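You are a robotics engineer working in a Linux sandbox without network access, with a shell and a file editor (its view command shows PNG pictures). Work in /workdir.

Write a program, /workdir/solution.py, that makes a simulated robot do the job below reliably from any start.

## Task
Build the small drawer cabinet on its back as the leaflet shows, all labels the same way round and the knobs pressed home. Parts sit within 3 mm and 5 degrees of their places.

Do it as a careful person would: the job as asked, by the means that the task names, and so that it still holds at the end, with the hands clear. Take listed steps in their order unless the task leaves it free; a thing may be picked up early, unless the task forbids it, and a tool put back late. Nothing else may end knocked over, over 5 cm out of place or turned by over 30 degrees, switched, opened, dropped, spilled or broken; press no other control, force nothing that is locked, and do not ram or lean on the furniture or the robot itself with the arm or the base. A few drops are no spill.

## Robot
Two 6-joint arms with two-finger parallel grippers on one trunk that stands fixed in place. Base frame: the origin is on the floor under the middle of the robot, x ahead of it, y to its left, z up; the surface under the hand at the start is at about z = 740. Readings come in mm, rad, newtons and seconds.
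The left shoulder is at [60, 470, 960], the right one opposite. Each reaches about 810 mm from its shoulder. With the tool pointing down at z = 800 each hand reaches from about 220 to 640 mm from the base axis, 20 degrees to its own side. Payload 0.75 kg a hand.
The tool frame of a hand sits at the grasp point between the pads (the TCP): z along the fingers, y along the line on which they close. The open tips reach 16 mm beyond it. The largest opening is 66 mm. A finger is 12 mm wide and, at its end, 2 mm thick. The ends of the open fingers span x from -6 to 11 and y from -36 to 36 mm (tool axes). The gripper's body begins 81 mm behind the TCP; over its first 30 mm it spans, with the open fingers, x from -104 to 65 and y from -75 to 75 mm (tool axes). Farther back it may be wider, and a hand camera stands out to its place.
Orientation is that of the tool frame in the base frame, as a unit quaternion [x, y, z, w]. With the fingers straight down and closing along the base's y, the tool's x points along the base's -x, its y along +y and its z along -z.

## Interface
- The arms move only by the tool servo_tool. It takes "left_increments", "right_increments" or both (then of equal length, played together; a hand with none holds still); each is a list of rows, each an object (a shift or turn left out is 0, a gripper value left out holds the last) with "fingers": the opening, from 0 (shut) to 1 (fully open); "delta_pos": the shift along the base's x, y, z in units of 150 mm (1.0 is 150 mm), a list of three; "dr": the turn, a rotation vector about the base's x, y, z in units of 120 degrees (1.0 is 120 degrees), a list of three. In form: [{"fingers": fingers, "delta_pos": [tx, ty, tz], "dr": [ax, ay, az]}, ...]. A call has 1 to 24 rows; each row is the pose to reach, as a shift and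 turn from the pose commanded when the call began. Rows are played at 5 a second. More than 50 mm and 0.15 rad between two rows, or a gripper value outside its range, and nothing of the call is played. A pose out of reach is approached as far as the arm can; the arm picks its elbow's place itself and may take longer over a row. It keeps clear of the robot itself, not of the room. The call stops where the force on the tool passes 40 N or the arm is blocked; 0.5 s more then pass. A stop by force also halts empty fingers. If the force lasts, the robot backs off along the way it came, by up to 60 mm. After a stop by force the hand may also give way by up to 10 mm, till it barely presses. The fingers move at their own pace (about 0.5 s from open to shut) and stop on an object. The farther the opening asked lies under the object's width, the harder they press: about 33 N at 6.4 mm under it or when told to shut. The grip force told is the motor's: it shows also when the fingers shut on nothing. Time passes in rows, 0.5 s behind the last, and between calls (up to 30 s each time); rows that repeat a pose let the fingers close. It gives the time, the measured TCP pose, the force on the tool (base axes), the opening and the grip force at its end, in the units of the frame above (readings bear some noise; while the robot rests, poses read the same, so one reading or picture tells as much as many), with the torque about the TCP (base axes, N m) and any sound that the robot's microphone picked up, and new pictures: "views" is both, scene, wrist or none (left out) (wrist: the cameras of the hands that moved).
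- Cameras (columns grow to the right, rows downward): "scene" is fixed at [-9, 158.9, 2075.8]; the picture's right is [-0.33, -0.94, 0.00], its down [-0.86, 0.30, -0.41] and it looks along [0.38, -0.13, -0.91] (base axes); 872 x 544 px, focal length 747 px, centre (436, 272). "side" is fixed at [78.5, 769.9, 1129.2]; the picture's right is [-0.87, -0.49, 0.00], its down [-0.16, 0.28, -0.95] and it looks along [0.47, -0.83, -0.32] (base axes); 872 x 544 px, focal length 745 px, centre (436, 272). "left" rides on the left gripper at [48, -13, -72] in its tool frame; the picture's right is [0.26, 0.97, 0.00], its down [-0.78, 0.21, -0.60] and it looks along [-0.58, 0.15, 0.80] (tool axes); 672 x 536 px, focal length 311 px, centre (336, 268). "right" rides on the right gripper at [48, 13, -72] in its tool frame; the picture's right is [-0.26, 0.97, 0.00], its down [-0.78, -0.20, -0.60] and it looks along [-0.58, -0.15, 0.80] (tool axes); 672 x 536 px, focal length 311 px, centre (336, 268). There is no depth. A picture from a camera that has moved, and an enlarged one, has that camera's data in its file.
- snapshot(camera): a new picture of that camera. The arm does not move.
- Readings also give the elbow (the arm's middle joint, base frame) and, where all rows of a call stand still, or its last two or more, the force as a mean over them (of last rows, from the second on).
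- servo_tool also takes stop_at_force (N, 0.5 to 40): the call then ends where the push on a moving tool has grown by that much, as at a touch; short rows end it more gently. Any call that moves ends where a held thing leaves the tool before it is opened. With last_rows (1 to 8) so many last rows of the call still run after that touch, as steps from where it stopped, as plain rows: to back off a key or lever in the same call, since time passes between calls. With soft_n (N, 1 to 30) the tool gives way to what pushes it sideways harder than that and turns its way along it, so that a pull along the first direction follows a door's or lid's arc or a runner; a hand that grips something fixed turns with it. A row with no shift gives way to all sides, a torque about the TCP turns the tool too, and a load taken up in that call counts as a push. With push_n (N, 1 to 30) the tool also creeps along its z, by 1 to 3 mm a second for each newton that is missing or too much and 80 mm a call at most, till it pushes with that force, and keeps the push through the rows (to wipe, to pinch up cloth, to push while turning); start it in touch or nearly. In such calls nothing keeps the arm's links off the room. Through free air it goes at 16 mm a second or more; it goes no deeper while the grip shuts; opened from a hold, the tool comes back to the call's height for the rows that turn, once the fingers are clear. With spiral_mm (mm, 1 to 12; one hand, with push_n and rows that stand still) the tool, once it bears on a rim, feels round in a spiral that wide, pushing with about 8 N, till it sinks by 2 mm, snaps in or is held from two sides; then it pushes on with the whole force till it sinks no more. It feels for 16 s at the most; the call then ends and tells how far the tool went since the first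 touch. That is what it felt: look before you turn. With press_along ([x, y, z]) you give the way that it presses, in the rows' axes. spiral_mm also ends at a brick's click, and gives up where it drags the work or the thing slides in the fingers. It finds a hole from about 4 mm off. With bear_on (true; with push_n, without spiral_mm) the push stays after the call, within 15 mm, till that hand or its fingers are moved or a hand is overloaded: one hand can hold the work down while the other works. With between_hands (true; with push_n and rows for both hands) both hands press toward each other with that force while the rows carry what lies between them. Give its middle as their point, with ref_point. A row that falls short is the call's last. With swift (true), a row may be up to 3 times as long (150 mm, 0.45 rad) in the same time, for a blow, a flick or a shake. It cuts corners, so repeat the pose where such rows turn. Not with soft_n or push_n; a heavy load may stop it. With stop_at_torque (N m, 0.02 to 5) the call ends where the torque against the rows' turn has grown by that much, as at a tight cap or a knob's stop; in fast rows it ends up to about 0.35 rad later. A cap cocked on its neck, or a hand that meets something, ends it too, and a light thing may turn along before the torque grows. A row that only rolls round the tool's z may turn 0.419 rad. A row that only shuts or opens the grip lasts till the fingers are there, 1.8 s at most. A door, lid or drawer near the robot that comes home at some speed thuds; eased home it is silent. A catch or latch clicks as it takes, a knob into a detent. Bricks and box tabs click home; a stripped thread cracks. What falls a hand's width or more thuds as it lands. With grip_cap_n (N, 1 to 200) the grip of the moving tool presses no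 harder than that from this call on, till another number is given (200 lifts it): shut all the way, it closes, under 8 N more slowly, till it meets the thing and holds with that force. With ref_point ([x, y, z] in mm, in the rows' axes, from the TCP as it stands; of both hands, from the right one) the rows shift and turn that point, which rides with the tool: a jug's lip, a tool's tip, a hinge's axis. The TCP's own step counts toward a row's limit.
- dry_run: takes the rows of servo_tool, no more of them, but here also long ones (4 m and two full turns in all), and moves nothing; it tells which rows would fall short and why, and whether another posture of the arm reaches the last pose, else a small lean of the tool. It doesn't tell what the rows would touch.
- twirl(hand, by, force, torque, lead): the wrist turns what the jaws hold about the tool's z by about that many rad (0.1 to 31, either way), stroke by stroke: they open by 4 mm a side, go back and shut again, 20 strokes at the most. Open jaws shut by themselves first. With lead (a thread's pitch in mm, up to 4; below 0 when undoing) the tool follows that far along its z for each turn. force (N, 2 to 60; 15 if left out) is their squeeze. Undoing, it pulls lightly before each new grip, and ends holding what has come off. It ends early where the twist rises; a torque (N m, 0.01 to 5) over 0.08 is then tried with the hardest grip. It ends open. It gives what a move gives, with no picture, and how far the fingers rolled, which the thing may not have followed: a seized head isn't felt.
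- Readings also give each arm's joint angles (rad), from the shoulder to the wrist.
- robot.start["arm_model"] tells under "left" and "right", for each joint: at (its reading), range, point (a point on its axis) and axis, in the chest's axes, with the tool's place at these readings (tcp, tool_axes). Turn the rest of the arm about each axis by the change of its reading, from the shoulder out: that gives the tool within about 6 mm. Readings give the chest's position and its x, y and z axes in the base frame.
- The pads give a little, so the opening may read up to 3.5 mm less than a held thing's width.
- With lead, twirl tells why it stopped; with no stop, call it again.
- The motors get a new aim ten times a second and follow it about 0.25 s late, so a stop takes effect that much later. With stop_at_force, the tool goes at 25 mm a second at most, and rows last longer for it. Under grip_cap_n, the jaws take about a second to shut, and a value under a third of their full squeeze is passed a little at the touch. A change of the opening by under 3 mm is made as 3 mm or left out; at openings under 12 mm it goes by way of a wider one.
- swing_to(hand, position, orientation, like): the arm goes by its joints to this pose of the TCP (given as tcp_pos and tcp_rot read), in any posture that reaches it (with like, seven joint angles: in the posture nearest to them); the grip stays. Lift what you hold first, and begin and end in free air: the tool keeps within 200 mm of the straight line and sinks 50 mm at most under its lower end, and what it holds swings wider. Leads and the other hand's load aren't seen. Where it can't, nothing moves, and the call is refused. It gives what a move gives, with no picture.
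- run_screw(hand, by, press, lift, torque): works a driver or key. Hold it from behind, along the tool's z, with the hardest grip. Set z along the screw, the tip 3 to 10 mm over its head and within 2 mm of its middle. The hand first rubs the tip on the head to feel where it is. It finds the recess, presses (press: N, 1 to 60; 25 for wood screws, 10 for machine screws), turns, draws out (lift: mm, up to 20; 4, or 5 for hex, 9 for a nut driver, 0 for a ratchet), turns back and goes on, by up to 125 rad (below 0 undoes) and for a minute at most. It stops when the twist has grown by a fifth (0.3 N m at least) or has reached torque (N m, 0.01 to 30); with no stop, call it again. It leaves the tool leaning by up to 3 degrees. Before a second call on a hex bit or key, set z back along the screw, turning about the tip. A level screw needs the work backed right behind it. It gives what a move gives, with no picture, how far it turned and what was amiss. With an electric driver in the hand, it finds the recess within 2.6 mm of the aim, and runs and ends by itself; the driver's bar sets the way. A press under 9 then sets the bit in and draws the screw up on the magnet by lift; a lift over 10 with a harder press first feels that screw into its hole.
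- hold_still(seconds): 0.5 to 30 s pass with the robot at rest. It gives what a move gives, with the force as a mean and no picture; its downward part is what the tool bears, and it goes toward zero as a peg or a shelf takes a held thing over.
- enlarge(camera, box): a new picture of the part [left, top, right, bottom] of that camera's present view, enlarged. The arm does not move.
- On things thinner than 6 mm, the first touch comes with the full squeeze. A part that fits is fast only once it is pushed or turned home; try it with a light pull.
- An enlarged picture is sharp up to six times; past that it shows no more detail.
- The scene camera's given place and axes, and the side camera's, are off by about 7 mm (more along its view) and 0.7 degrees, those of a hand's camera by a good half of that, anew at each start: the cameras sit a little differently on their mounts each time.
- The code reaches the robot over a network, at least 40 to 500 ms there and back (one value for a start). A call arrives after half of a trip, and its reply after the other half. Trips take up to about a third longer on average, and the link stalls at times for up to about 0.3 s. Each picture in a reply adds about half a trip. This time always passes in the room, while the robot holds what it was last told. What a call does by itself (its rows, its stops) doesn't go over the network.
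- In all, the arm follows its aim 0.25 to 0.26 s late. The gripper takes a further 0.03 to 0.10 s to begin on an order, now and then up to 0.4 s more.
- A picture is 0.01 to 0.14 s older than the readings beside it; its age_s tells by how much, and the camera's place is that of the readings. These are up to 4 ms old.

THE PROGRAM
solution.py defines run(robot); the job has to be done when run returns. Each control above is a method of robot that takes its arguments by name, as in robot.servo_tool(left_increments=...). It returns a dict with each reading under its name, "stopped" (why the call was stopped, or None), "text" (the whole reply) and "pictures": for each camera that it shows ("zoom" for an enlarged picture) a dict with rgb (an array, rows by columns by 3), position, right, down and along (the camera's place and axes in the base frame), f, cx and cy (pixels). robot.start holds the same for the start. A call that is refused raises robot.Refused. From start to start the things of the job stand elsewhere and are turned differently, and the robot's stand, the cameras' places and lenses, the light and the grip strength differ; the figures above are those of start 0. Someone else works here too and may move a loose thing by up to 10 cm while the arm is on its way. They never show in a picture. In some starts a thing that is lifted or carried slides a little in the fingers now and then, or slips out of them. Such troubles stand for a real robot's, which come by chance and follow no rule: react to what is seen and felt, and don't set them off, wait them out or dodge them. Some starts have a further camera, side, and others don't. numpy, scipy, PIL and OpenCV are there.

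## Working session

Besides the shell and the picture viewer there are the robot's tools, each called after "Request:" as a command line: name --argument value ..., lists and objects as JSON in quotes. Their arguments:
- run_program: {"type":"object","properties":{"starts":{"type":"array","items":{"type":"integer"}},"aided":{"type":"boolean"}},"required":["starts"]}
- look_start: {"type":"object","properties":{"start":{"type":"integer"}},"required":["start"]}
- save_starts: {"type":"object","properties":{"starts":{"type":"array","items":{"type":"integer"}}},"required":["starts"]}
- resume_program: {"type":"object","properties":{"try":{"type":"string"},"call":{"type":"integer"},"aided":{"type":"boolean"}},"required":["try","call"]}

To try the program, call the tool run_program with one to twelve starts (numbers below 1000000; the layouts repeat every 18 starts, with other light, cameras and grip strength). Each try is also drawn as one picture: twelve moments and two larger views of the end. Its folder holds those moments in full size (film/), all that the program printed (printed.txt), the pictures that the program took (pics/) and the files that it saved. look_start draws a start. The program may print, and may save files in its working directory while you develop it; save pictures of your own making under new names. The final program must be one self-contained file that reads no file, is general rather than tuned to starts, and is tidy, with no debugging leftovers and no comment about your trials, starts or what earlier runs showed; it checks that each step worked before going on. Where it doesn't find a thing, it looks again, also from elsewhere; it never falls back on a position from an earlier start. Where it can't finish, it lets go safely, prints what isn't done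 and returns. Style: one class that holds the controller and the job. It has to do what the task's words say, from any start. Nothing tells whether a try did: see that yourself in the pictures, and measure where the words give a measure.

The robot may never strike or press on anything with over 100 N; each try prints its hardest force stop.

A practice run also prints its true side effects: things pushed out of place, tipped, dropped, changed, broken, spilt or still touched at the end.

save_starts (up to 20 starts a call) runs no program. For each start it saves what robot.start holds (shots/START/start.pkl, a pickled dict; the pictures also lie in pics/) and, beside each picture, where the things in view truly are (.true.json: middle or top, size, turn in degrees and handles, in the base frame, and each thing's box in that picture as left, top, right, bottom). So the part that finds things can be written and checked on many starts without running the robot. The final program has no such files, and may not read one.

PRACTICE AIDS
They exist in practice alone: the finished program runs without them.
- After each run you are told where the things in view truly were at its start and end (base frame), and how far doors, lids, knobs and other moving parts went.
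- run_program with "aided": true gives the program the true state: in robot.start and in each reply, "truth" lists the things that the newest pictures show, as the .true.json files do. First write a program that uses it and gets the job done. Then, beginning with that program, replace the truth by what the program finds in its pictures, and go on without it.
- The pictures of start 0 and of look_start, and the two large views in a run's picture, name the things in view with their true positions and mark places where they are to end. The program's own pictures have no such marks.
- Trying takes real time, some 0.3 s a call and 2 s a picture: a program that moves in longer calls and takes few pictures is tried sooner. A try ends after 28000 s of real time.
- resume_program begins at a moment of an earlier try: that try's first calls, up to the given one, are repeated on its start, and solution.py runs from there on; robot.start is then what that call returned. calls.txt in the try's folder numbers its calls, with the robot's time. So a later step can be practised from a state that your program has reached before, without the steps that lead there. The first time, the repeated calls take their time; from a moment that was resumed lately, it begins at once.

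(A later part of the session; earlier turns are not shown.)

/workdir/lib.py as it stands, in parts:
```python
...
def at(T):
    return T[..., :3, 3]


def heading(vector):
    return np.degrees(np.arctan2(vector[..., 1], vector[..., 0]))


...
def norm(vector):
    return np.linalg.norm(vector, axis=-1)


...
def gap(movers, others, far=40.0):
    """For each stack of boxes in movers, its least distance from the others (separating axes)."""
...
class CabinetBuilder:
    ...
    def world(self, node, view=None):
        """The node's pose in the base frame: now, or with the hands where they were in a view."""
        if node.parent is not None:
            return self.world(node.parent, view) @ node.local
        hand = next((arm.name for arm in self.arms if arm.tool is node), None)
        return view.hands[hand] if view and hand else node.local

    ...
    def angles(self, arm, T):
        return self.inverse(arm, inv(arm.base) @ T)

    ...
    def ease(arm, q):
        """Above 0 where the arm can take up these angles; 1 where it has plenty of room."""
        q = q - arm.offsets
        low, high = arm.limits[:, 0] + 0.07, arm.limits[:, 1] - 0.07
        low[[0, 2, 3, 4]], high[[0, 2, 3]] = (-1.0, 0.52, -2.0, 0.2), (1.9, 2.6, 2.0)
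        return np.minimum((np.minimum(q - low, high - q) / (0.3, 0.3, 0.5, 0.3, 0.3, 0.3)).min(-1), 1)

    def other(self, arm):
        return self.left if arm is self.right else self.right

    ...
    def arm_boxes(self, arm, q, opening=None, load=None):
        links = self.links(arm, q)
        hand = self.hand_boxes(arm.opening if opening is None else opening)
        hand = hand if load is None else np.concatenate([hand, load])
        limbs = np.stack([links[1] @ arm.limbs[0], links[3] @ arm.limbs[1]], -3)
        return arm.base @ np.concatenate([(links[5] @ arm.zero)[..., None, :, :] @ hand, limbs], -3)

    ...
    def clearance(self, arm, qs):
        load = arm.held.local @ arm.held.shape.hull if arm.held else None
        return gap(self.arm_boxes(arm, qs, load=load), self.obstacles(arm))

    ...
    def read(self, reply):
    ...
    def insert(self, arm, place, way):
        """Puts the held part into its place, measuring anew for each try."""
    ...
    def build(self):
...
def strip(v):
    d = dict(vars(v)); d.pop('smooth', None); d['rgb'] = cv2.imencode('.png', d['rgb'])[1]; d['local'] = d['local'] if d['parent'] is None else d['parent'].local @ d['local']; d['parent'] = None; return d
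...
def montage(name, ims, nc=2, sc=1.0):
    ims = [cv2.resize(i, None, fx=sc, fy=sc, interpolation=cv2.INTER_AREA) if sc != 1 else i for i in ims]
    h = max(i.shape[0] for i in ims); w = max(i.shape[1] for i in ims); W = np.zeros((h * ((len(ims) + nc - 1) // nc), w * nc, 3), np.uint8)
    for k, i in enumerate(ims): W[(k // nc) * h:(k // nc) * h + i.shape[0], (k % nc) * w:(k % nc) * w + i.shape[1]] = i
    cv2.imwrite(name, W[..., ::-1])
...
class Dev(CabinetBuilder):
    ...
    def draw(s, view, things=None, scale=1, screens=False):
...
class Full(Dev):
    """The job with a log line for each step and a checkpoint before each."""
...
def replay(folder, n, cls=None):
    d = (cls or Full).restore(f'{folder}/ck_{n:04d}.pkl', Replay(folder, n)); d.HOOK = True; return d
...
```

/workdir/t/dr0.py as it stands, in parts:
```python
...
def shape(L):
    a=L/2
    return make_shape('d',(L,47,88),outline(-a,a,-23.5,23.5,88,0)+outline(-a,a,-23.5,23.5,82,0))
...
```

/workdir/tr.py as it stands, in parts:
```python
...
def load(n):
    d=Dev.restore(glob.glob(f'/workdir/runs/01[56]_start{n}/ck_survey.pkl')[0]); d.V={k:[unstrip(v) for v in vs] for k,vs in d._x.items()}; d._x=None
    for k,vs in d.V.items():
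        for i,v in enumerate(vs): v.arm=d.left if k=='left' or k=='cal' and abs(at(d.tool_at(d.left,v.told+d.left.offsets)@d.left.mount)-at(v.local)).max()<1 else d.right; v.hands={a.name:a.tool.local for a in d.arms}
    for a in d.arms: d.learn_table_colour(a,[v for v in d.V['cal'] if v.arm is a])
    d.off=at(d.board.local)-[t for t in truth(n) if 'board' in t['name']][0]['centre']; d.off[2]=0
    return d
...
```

View /workdir/runs/039_start13/film.png

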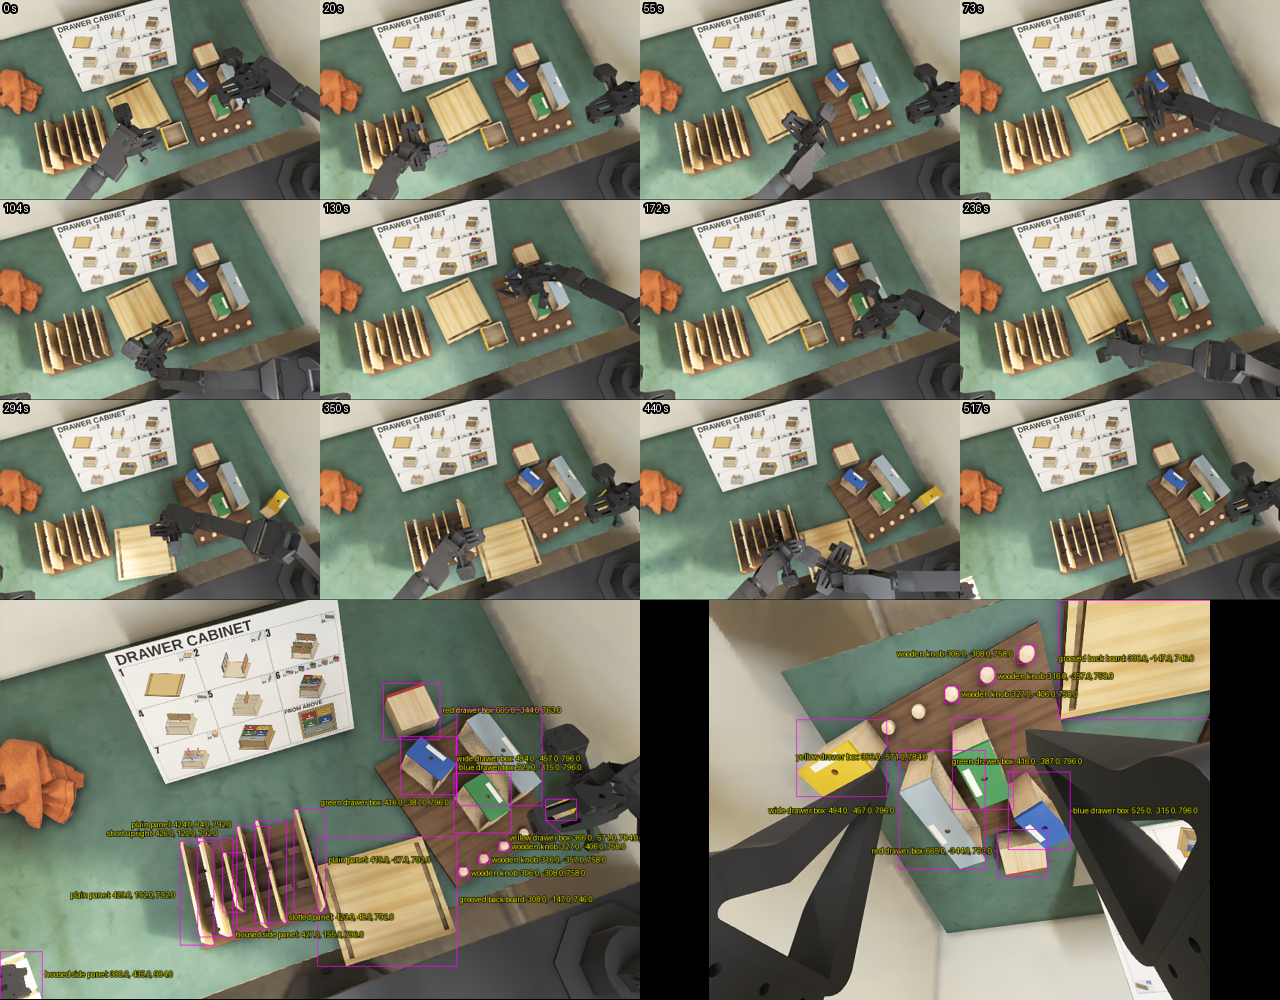

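```bash
cd /workdir && cat > t/lg.py <<'E'
import sys,pickle,numpy as np
np.set_printoptions(precision=1,suppress=True,linewidth=200)
run,a,b=sys.argv[1],int(sys.argv[2]),int(sys.argv[3]); last={}
for e in pickle.load(open(f'/workdir/runs/{run}/log.pkl','rb')):
    r=e.get('r',{}); ch=[]
    for k,t in enumerate(r.get('truth') or []):
        c=np.array(t['centre']); L=last.setdefault(t['name'],[])
        if not any(np.linalg.norm(c-o)<2 for o in L): L.append(c); ch.append(f"{t['name'][:9]}{c.round()}/{t.get('turn',t.get('turn_deg',''))}")
    if a<=e['n']<=b:
        m=e.get('m'); s=''
        if m: n=m['arm']; s=f"{n[0]} {np.array(r[n+'_tcp_pos'])} F{np.array(r[n+'_contact_force']).round()} o{r[n+'_opening']} lag{((m['sent']-m['read'])*1000).round()}"
        print(e['n'],e['name'][:5],round(r.get('clock',0)),s,*ch)
E
python t/lg.py 039_start13 104 120
```

```text
104 servo 294 r [368.7 -73.4 796.2] F[ 1. -0. -4.] o16.3 lag[ -4. -37. -10.   1.   1.  -1.]
105 servo 296 r [358.4 -56.4 963.9] F[6. 7. 2.] o65.5 lag[  1. -31.  -3.  -2.  -1.   1.]
106 snaps 0 
107 servo 301 
108 servo 305 l [444.8 203.2 895.4] F[-6.  4.  0.] o66.0 lag[  1.  -2. -18.  -0.   0.  -5.]
109 snaps 0 
110 servo 307 l [450.8 202.7 870.1] F[ 1. -1.  3.] o24.0 lag[-2. -5. -4.  5.  3. -5.]
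111 servo 308 l [449.5 202.8 869.1] F[ 3. -3. -1.] o24.0 lag[ -1. -18.  -2.   6.   6.  -3.]
112 servo 310 l [453.1 201.4 841.5] F[ 1. -2.  3.] o24.0 lag[-4. -2. -5. -0.  2.  1.]
113 servo 312 l [453.2 201.9 841.1] F[-1.  1.  6.] o8.2 lag[-4. -2. -5.  2.  2. -0.]
114 servo 314 l [451.1 202.7 899.6] F[ 0. -1. -6.] o8.2 lag[  2. -32. -18.  -2.   2.  -4.] housed si[484. 203. 854.]/
115 servo 317 l [360.6   7.3 874.1] F[-2. 10.  0.] o10.1 lag[102.  27. -59.  22. -44.  33.] grooved b[ 320. -128.  746.]/ housed si[433. 177. 796.]/ housed si[398.   4. 835.]/ slotted p[428.  67. 792.]/ short upr[431. 139. 792.]/ plain pan[434. 211. 792.]/ plain pan[429. 103. 792.]/ plain pan[424.  -6. 792.]/ yellow dr[ 367. -550.  784.]/ green dra[ 421. -367.  796.]/ blue draw[ 534. -304.  796.]/ wide draw[ 493. -443.  796.]/ wooden kn[ 316. -281.  758.]/ wooden kn[ 323. -330.  758.]/ wooden kn[ 330. -380.  758.]/
116 servo 321  housed si[414.  10. 832.]/ plain pan[430. 105. 792.]/
117 servo 325 l [370.8   4.  860.5] F[-2. 17.  5.] o10.8 lag[138.  36. -57.  26. -47.  48.] housed si[409.   2. 821.]/
118 snaps 0 
119 servo 330  housed si[427.  14. 843.]/
120 servo 334 l [393.8  23.7 959.5] F[-1.  1. -6.] o8.2 lag[ 80. -16. -30.  -1. -47.  71.] housed si[428.  14. 918.]/
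```

```bash
cd /workdir && cat > t/r1.py <<'E'
import sys; sys.path.insert(0,'/workdir')
from lib import *
class R(Full):
    def route(s,arm,goal):
        p=Full.route(s,arm,goal)
        load = arm.held.local @ arm.held.shape.hull if arm.held else None
        print('route',arm.name,s.clearance(arm,np.array([arm.q,goal])), None if p is None else s.clearance(arm,p).round())
        if arm.held:
            B=s.arm_boxes(arm,goal[None],load=load)
            print([(t.name,gap(B,s.world(t)@t.shape.hull)[0].round()) for t in s.things if gap(B,s.world(t)@t.shape.hull)[0]<20], gap(B,s.room), gap(B,s.unexplored), gap(B,s.arm_boxes(s.other(arm),s.other(arm).q)))
            raise EOFError
        return p
d=replay('runs/039_start13',106,R)
try: d.build()
except EOFError: pass
E
python t/r1.py
```

```text
[106 t=0] board True [366.  28. 740.] -101.0 site [370.  26. 740.] -100.0
[106 t=0] take side left merit 1.9 lean 10 [488. 201. 748.] for [96.  0.  4.]
route left [40. 40.] [40. 40. 40. 40. 40. 40. 40. 40. 40. 40. 40. 40. 40. 40. 40. 40. 40. 40. 40. 40. 40. 40. 40. 40. 40. 40. 40. 40.]
[109 t=305]   refit side True 0.95 [-0.3 -0.7 -0.1 -0.1  0.1  0.1]
[113 t=312]   taken: open 8.2 moved [-0.2 -1.5 -0.5 -0.2  0.1  0. ]
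route left [ 26.83 -25.98] [ -2.  10.  28.  40.  32.  12.  -3.   9.  -9. -26.]
[] [38.77] [40.] [-25.98]
```

```bash
cd /workdir && python t/lg.py 039_start10 66 82; cat > t/r2.py <<'E'
import sys; sys.path.insert(0,'/workdir')
from lib import *
class R(Full):
    def route(s,arm,goal):
        p=Full.route(s,arm,goal)
        print('route',arm.name,s.clearance(arm,np.array([arm.q,goal])), None if p is None else s.clearance(arm,p).round())
        return p
    def glide(s,arm,*c,**k):
        print('glide',s.ease(arm,s.angles(arm,np.array(c))),s.angles(arm,c[-1]),at(c[-1]),c[-1][:3,2]); return Full.glide(s,arm,*c,**k)
d=replay('runs/039_start10',66,R)
try: d.build()
except EOFError: pass
E
python t/r2.py
```

```text
66 snaps 0 
67 servo 185 
68 servo 188 r [ 496.9 -144.   850.6] F[-3. -2.  1.] o66.0 lag[ -2. -12.  -9.   1.   1.  -6.]
69 snaps 0 
70 servo 190 r [ 492.8 -147.2  827.9] F[14. 11. -2.] o22.2 lag[  3. -36.  -8.   2.   4.  -1.]
71 servo 191 r [ 491.7 -146.7  826.8] F[-2. -2.  1.] o22.2 lag[  4.  -4. -16.  -2.   5.   5.]
72 servo 194 r [ 486.8 -151.1  798.3] F[-7. -4.  0.] o22.2 lag[ -0. -16.  -5.  -1.   1.   1.]
73 servo 196 r [ 486.8 -151.1  798.2] F[-1. -1.  0.] o3.0 lag[ -0. -16.  -5.  -1.   2.   1.]
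74 servo 198 r [ 486.2 -151.1  836.4] F[ 0.  0. -5.] o3.0 lag[  3. -42. -15.  -6.   4.   0.] yellow dr[ 520. -176.  809.]/
75 servo 202  yellow dr[ 479. -253.  892.]/
76 servo 206 r [ 458.6 -255.3  853.3] F[-6. -6.  4.] o3.0 lag[ -2.  -6. -20.  -5.   5.  -3.] yellow dr[ 469. -276.  818.]/
77 servo 208 r [ 459.4 -254.9  840.6] F[-5. -6.  4.] o3.0 lag[ -2.  -3. -21.  -4.   7.  -0.] yellow dr[ 470. -276.  805.]/
78 servo 210 r [ 459.9 -253.9  830.5] F[-6. -8.  6.] o3.0 lag[-1. -6. -8. -4.  2.  4.] yellow dr[ 470. -275.  796.]/
79 servo 211 r [ 459.9 -253.9  830.3] F[-1. -1.  3.] o21.0 lag[-1. -6. -8. -4.  2. -2.]
80 servo 212 r [ 459.9 -254.   830.1] F[-2. -2.  2.] o21.0 lag[-1. -7. -9. -4.  3. -2.]
81 servo 216  yellow dr[ 491. -298.  778.]/
82 servo 220 r [ 302.3 -393.2 1011.3] F[4. 2. 2.] o21.0 lag[ -6. -17.   3.   7.  -5.   2.]
[66 t=0] take yellow drawer right merit 1.0 lean 14 [ 500. -221.  765.] for -
route right [40.   36.03] [40. 40. 40. 40. 40. 40. 40. 40. 40. 40. 40. 40. 40. 40. 40. 40. 40. 40. 40. 40. 40. 40. 40. 40. 40. 40. 36.]
[69 t=188]   refit yellow drawer True 0.87 [-0.6 -0.2  0.6  0.2 -0.1 -0.1]
glide [0.41] [ 0.65  1.01  0.72 -0.04  1.65 -0.45] [ 493.04 -154.36  826.74] [-0.16 -0.18 -0.97]
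glide [0.41] [ 0.65  1.01  0.72 -0.04  1.65 -0.45] [ 493.04 -154.36  826.74] [-0.16 -0.18 -0.97]
glide [0.49] [ 0.64  1.01  0.83 -0.04  1.54 -0.44] [ 488.28 -159.64  797.6 ] [-0.16 -0.18 -0.97]
[73 t=196]   taken: open 3.0 moved [-0.5 -0.1  0.7  0.2 -0.  -0.4]
glide [0.54] [ 0.65  0.96  0.79 -0.05  1.63 -0.44] [ 488.36 -158.98  838.82] [-0.15 -0.18 -0.97]
[74 t=198] set down [ 513. -280.  796.] [-1.  0.  0.]
route right [20.97 24.98] [23. 27. 31. 40. 40. 40. 40. 39. 36. 33. 35. 35. 35. 34. 34. 34. 35. 35. 36. 37. 40. 40. 40. 40. 40. 38. 40. 27. 30. 32. 25.]
glide [0.17] [ 0.88  1.1   1.18 -1.2   1.97 -2.36] [ 460.84 -254.7   847.  ] [ 0.34 -0.94  0.  ]
glide [0.08] [ 0.88  1.13  1.16 -1.2   1.96 -2.35] [ 460.84 -254.7   836.5 ] [ 0.34 -0.94  0.  ]
glide [-0.16] [ 0.94  1.21  0.98 -1.19  2.04 -2.42] [ 448.2  -215.95  837.32] [ 0.34 -0.94 -0.  ]
Setback: out of the right arm's reach.
[79 t=211] RECOVER
glide [-0.17] [ 0.94  1.21  0.98 -1.19  2.04 -2.42] [ 448.2  -216.05  837.12] [ 0.34 -0.94 -0.  ]
Stopped: out of the right arm's reach.
route right [-14.51  40.  ] [-13. -12.  -9.  -5.  -2.   6.  14.  23.  31.  38.  40.  40.  40.  40.  40.  40.  40.  40.  40.  40.  40.  40.  40.  40.  40.  40.  40.  40.  40.  40.  40.  40.  40.  40.]
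```

View /workdir/runs/039_start10/film.png

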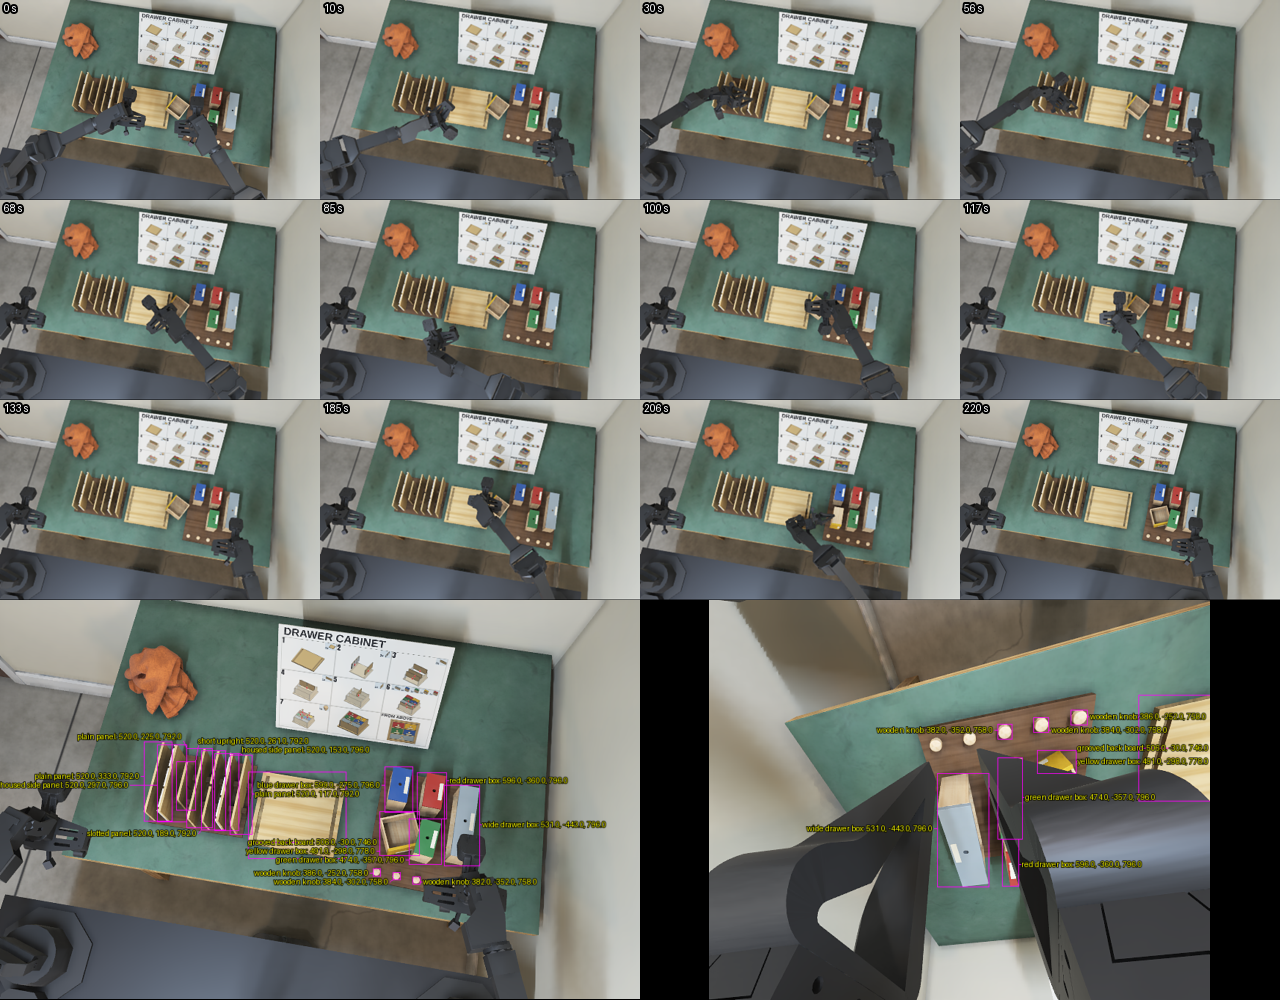

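```bash
cd /workdir && cat > t/r3.py <<'E'
import sys; sys.path.insert(0,'/workdir')
from lib import *
ims=[]
class R(Full):
    def find_rack(s,views):
        s.inr=True; r=Full.find_rack(s,views); ims.extend(v.rgb for v in views); print(r); return r
    def peaks(s,*a,**k):
        r=Full.peaks(s,*a,**k); print([(at(T).round(),heading(T[:3,0]).round(),round(v,2)) for T,v in r]); return r
    def fit(s,views,things,free,*a,**k):
        r=Full.fit(s,views,things,free,*a,**k)
        if len(things)>1: print('  rack fit',at(free[0][0].local).round(),[round(t.match,2) for t in things])
        return r
d=replay('runs/039_start14',49,R)
try: d.build()
except EOFError: pass
montage('v/a.png',ims[:9],3,0.5)
E
python t/r3.py
```

```text
[(array([483., 229., 739.]), np.float64(0.0), np.float64(0.63)), (array([486., 262., 737.]), np.float64(-1.0), np.float64(0.62)), (array([488., 299., 736.]), np.float64(-2.0), np.float64(0.52))]
  rack fit [491. 228. 739.] [np.float64(0.42), np.float64(0.06), np.float64(0.9), np.float64(0.96), np.float64(0.43), np.float64(0.08), np.float64(0.9)]
  rack fit [491. 264. 739.] [np.float64(0.06), np.float64(0.91), np.float64(0.97), np.float64(0.43), np.float64(0.09), np.float64(0.9), np.float64(0.0)]
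  rack fit [491. 300. 739.] [np.float64(0.91), np.float64(0.97), np.float64(0.44), np.float64(0.08), np.float64(0.91), np.float64(0.01), np.float64(0.02)]
False
[(array([481., 264., 737.]), np.float64(1.0), np.float64(0.63)), (array([498., 265., 734.]), np.float64(-0.0), np.float64(0.61)), (array([496., 228., 737.]), np.float64(0.0), np.float64(0.61))]
  rack fit [494. 264. 739.] [np.float64(0.17), np.float64(0.84), np.float64(0.99), np.float64(0.55), np.float64(0.29), np.float64(0.81), np.float64(0.01)]
  rack fit [494. 264. 739.] [np.float64(0.17), np.float64(0.84), np.float64(0.99), np.float64(0.54), np.float64(0.29), np.float64(0.81), np.float64(0.01)]
  rack fit [494. 228. 739.] [np.float64(0.03), np.float64(0.16), np.float64(0.84), np.float64(0.99), np.float64(0.53), np.float64(0.31), np.float64(0.81)]
False
[(array([482., 264., 736.]), np.float64(0.0), np.float64(0.62)), (array([497., 228., 736.]), np.float64(-0.0), np.float64(0.61)), (array([461., 228., 737.]), np.float64(1.0), np.float64(0.54))]
  rack fit [494. 265. 739.] [np.float64(0.18), np.float64(0.8), np.float64(0.99), np.float64(0.54), np.float64(0.23), np.float64(0.8), np.float64(0.0)]
  rack fit [494. 229. 739.] [np.float64(0.03), np.float64(0.19), np.float64(0.8), np.float64(0.99), np.float64(0.54), np.float64(0.25), np.float64(0.8)]
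  rack fit [455. 229. 739.] [np.float64(0.01), np.float64(0.08), np.float64(0.6), np.float64(0.77), np.float64(0.42), np.float64(0.16), np.float64(0.79)]
False
Stopped: the rack of panels is not to be found.
```

View /workdir/v/a.png

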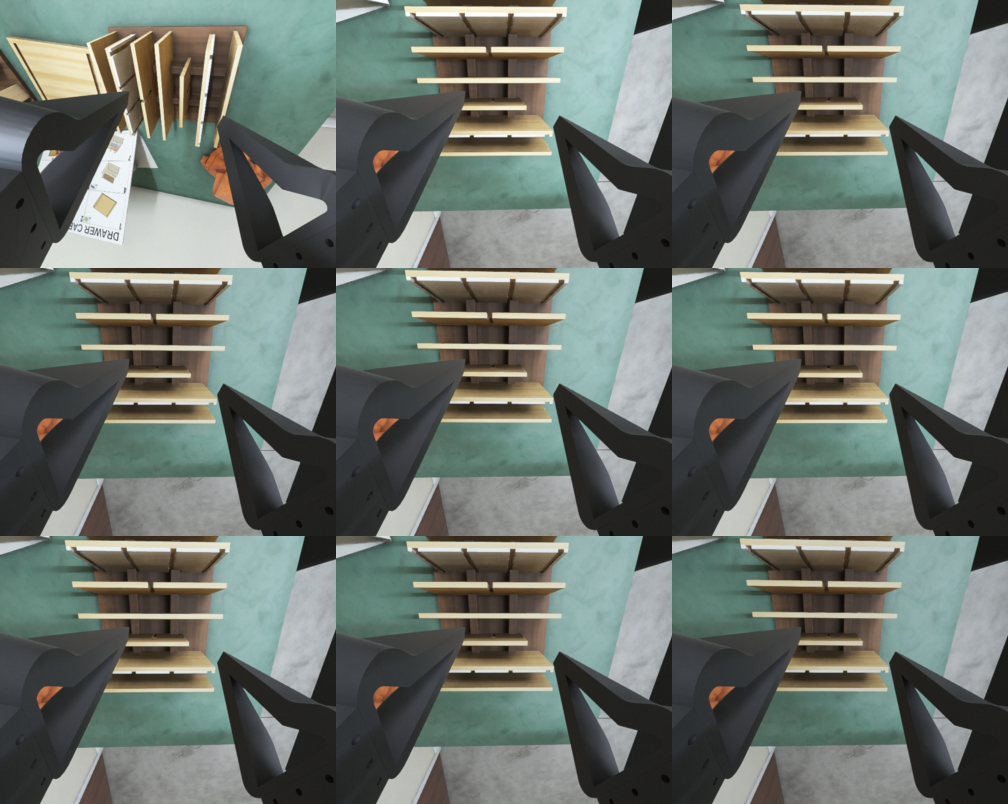

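```bash
cd /workdir && cat runs/039_start8/log.txt; cat > t/r4.py <<'E'
import sys; sys.path.insert(0,'/workdir')
from lib import *
ims=[]
class R(Full):
    def find_drawer(s,shape,colour,views,area):
        r=Full.find_drawer(s,shape,colour,views,area); print(colour,len(views),at(r.local).round(),r.local[:3,2],round(r.match,2),round(r.score),round(r.lead),r.shown)
        if colour=='yellow': s.V=list(views); s.T=r
        return r
d=replay('runs/039_start8',int(sys.argv[1]),R)
try: d.build()
except (EOFError,TypeError): pass
for v in d.V: print(at(v.local).round(),end=' ')
montage('v/a.png',[d.draw(v,[d.T]) for v in d.V[:12]],4,0.45)
pickle.dump(([strip(v)|{'arm':None} for v in d.V]),open('t/v8.pkl','wb'))
E
python t/r4.py $(ls runs/039_start8/ck_0*.pkl | head -1 | sed 's/.*ck_0*//; s/.pkl//')
```

```text
[48 t=132] calibrated 16 [True, True] [453.   6. 740.] 86.0
[48 t=132] CK cal
[93 t=242] FAILED
blue 6 [ 547. -208.  751.] [ 0. -0.  1.] 0.89 672 239 1451
red 6 [ 547. -294.  751.] [0.   0.01 1.  ] 0.9 634 312 1317
green 6 [ 425. -293.  751.] [-0. -0.  1.] 0.95 531 244 1095
yellow 6 [ 789. -128.  792.] [-0.93  0.38 -0.03] 0.67 -83 15 84
yellow 9 [692. -81. 784.] [ 0.89 -0.46 -0.05] 0.55 -126 138 276
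yellow 15 [798. -29. 773.] [-0.95  0.25 -0.2 ] 0.35 -223 192 138
yellow 18 [803.   3. 775.] [-0.95  0.31 -0.05] 0.67 -368 85 64
The yellow drawer is not to be found.
wide 18 [ 468. -406.  751.] [ 0. -0.  1.] 0.92 1399 210 2482
[ 266. -244. 1065.] [ 349. -381. 1089.] [ 479. -501. 1091.] [ 499. -301. 1097.] [ 469. -221. 1028.] [ 396.  -80. 1026.] [ 624. -190. 1062.] [ 621. -183. 1065.] [ 622. -185. 1064.] [ 660. -229. 1062.] [ 657. -228. 1063.] [ 658. -229. 1065.] [ 486. -479. 1065.] [ 629. -489. 1099.] [ 490. -220. 1088.] [ 402. -126. 1060.] [ 563. -188. 1064.] [ 608. -357. 1063.] 
```

View /workdir/v/a.png

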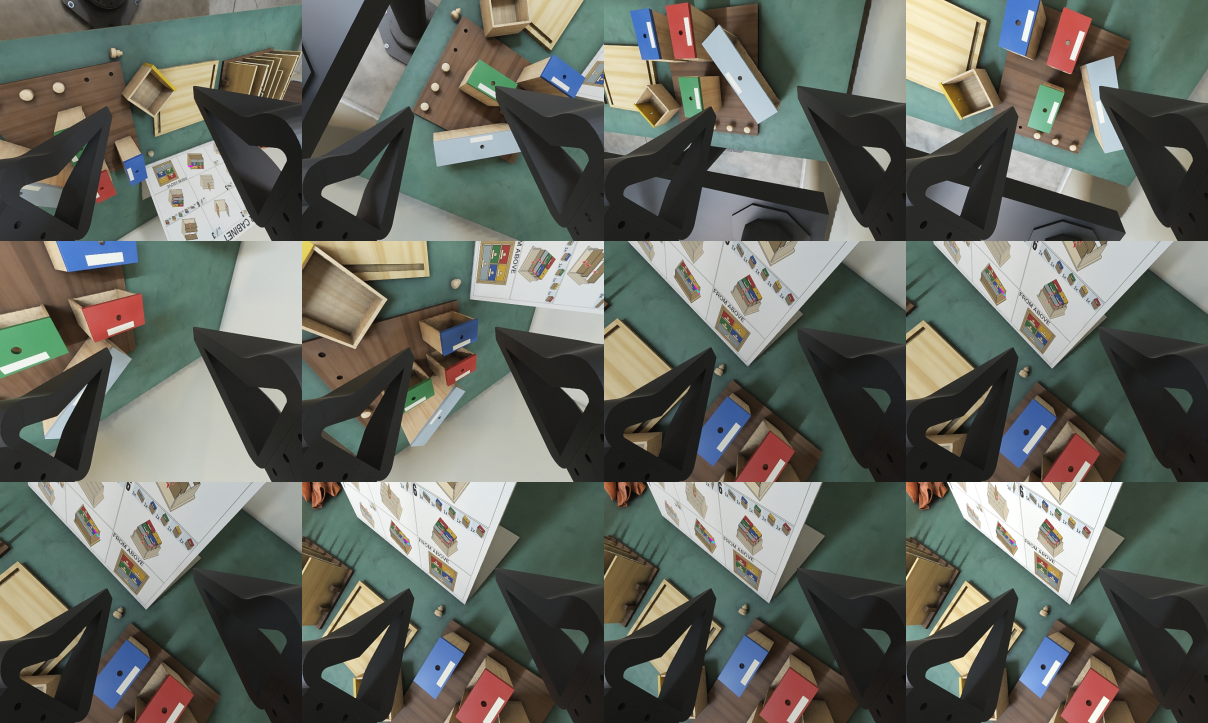

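```bash
cd /workdir && grep -n "hull, CUBE\|hull, *CUBE" p/*.py | cut -c1-170; python - <<'E'
def sub(p,*pairs):
    s=open(p).read()
    for a,b in zip(pairs[::2],pairs[1::2]):
        assert a in s,(p,a); s=s.replace(a,b)
    open(p,'w').write(s)
open('/workdir/t/ed.py','w').write('''def sub(p,*pairs):
    p='/workdir/'+p; s=open(p).read()
    for a,b in zip(pairs[::2],pairs[1::2]):
        assert a in s,(p,a); s=s.replace(a,b)
    open(p,'w').write(s)
def cut(p,start,end,new):
    p='/workdir/'+p; s=open(p).read(); i=s.index(start); j=s.index(end,i) if end else len(s)
    open(p,'w').write(s[:i]+new+s[j:])
''')
E
```

```text
p/f_hand.py:167:        return norm(apply(thing.local @ thing.shape.hull, CUBE[1::2]) - apply(thing.home @ thing.shape.hull, CUBE[1::2])).max()
p/f_hand.py:177:            top = apply(self.world(thing) @ thing.shape.hull, CUBE[1::2] * (1, 1, 1.05))
p/g_job.py:58:            view = self.look(self.right, apply(T @ KNOB.hull, CUBE * 1.5) + 8 * Z, elevations=(65, 75, 88),
p/g_job.py:138:        overhang = self.table_edge - apply(sites @ BOARD.hull, CUBE)[..., 0].min(1)
p/g_job.py:195:        there = norm(apply(self.site @ BOARD.hull, CUBE) - apply(self.board.local @ BOARD.hull, CUBE)).max() < 13
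```

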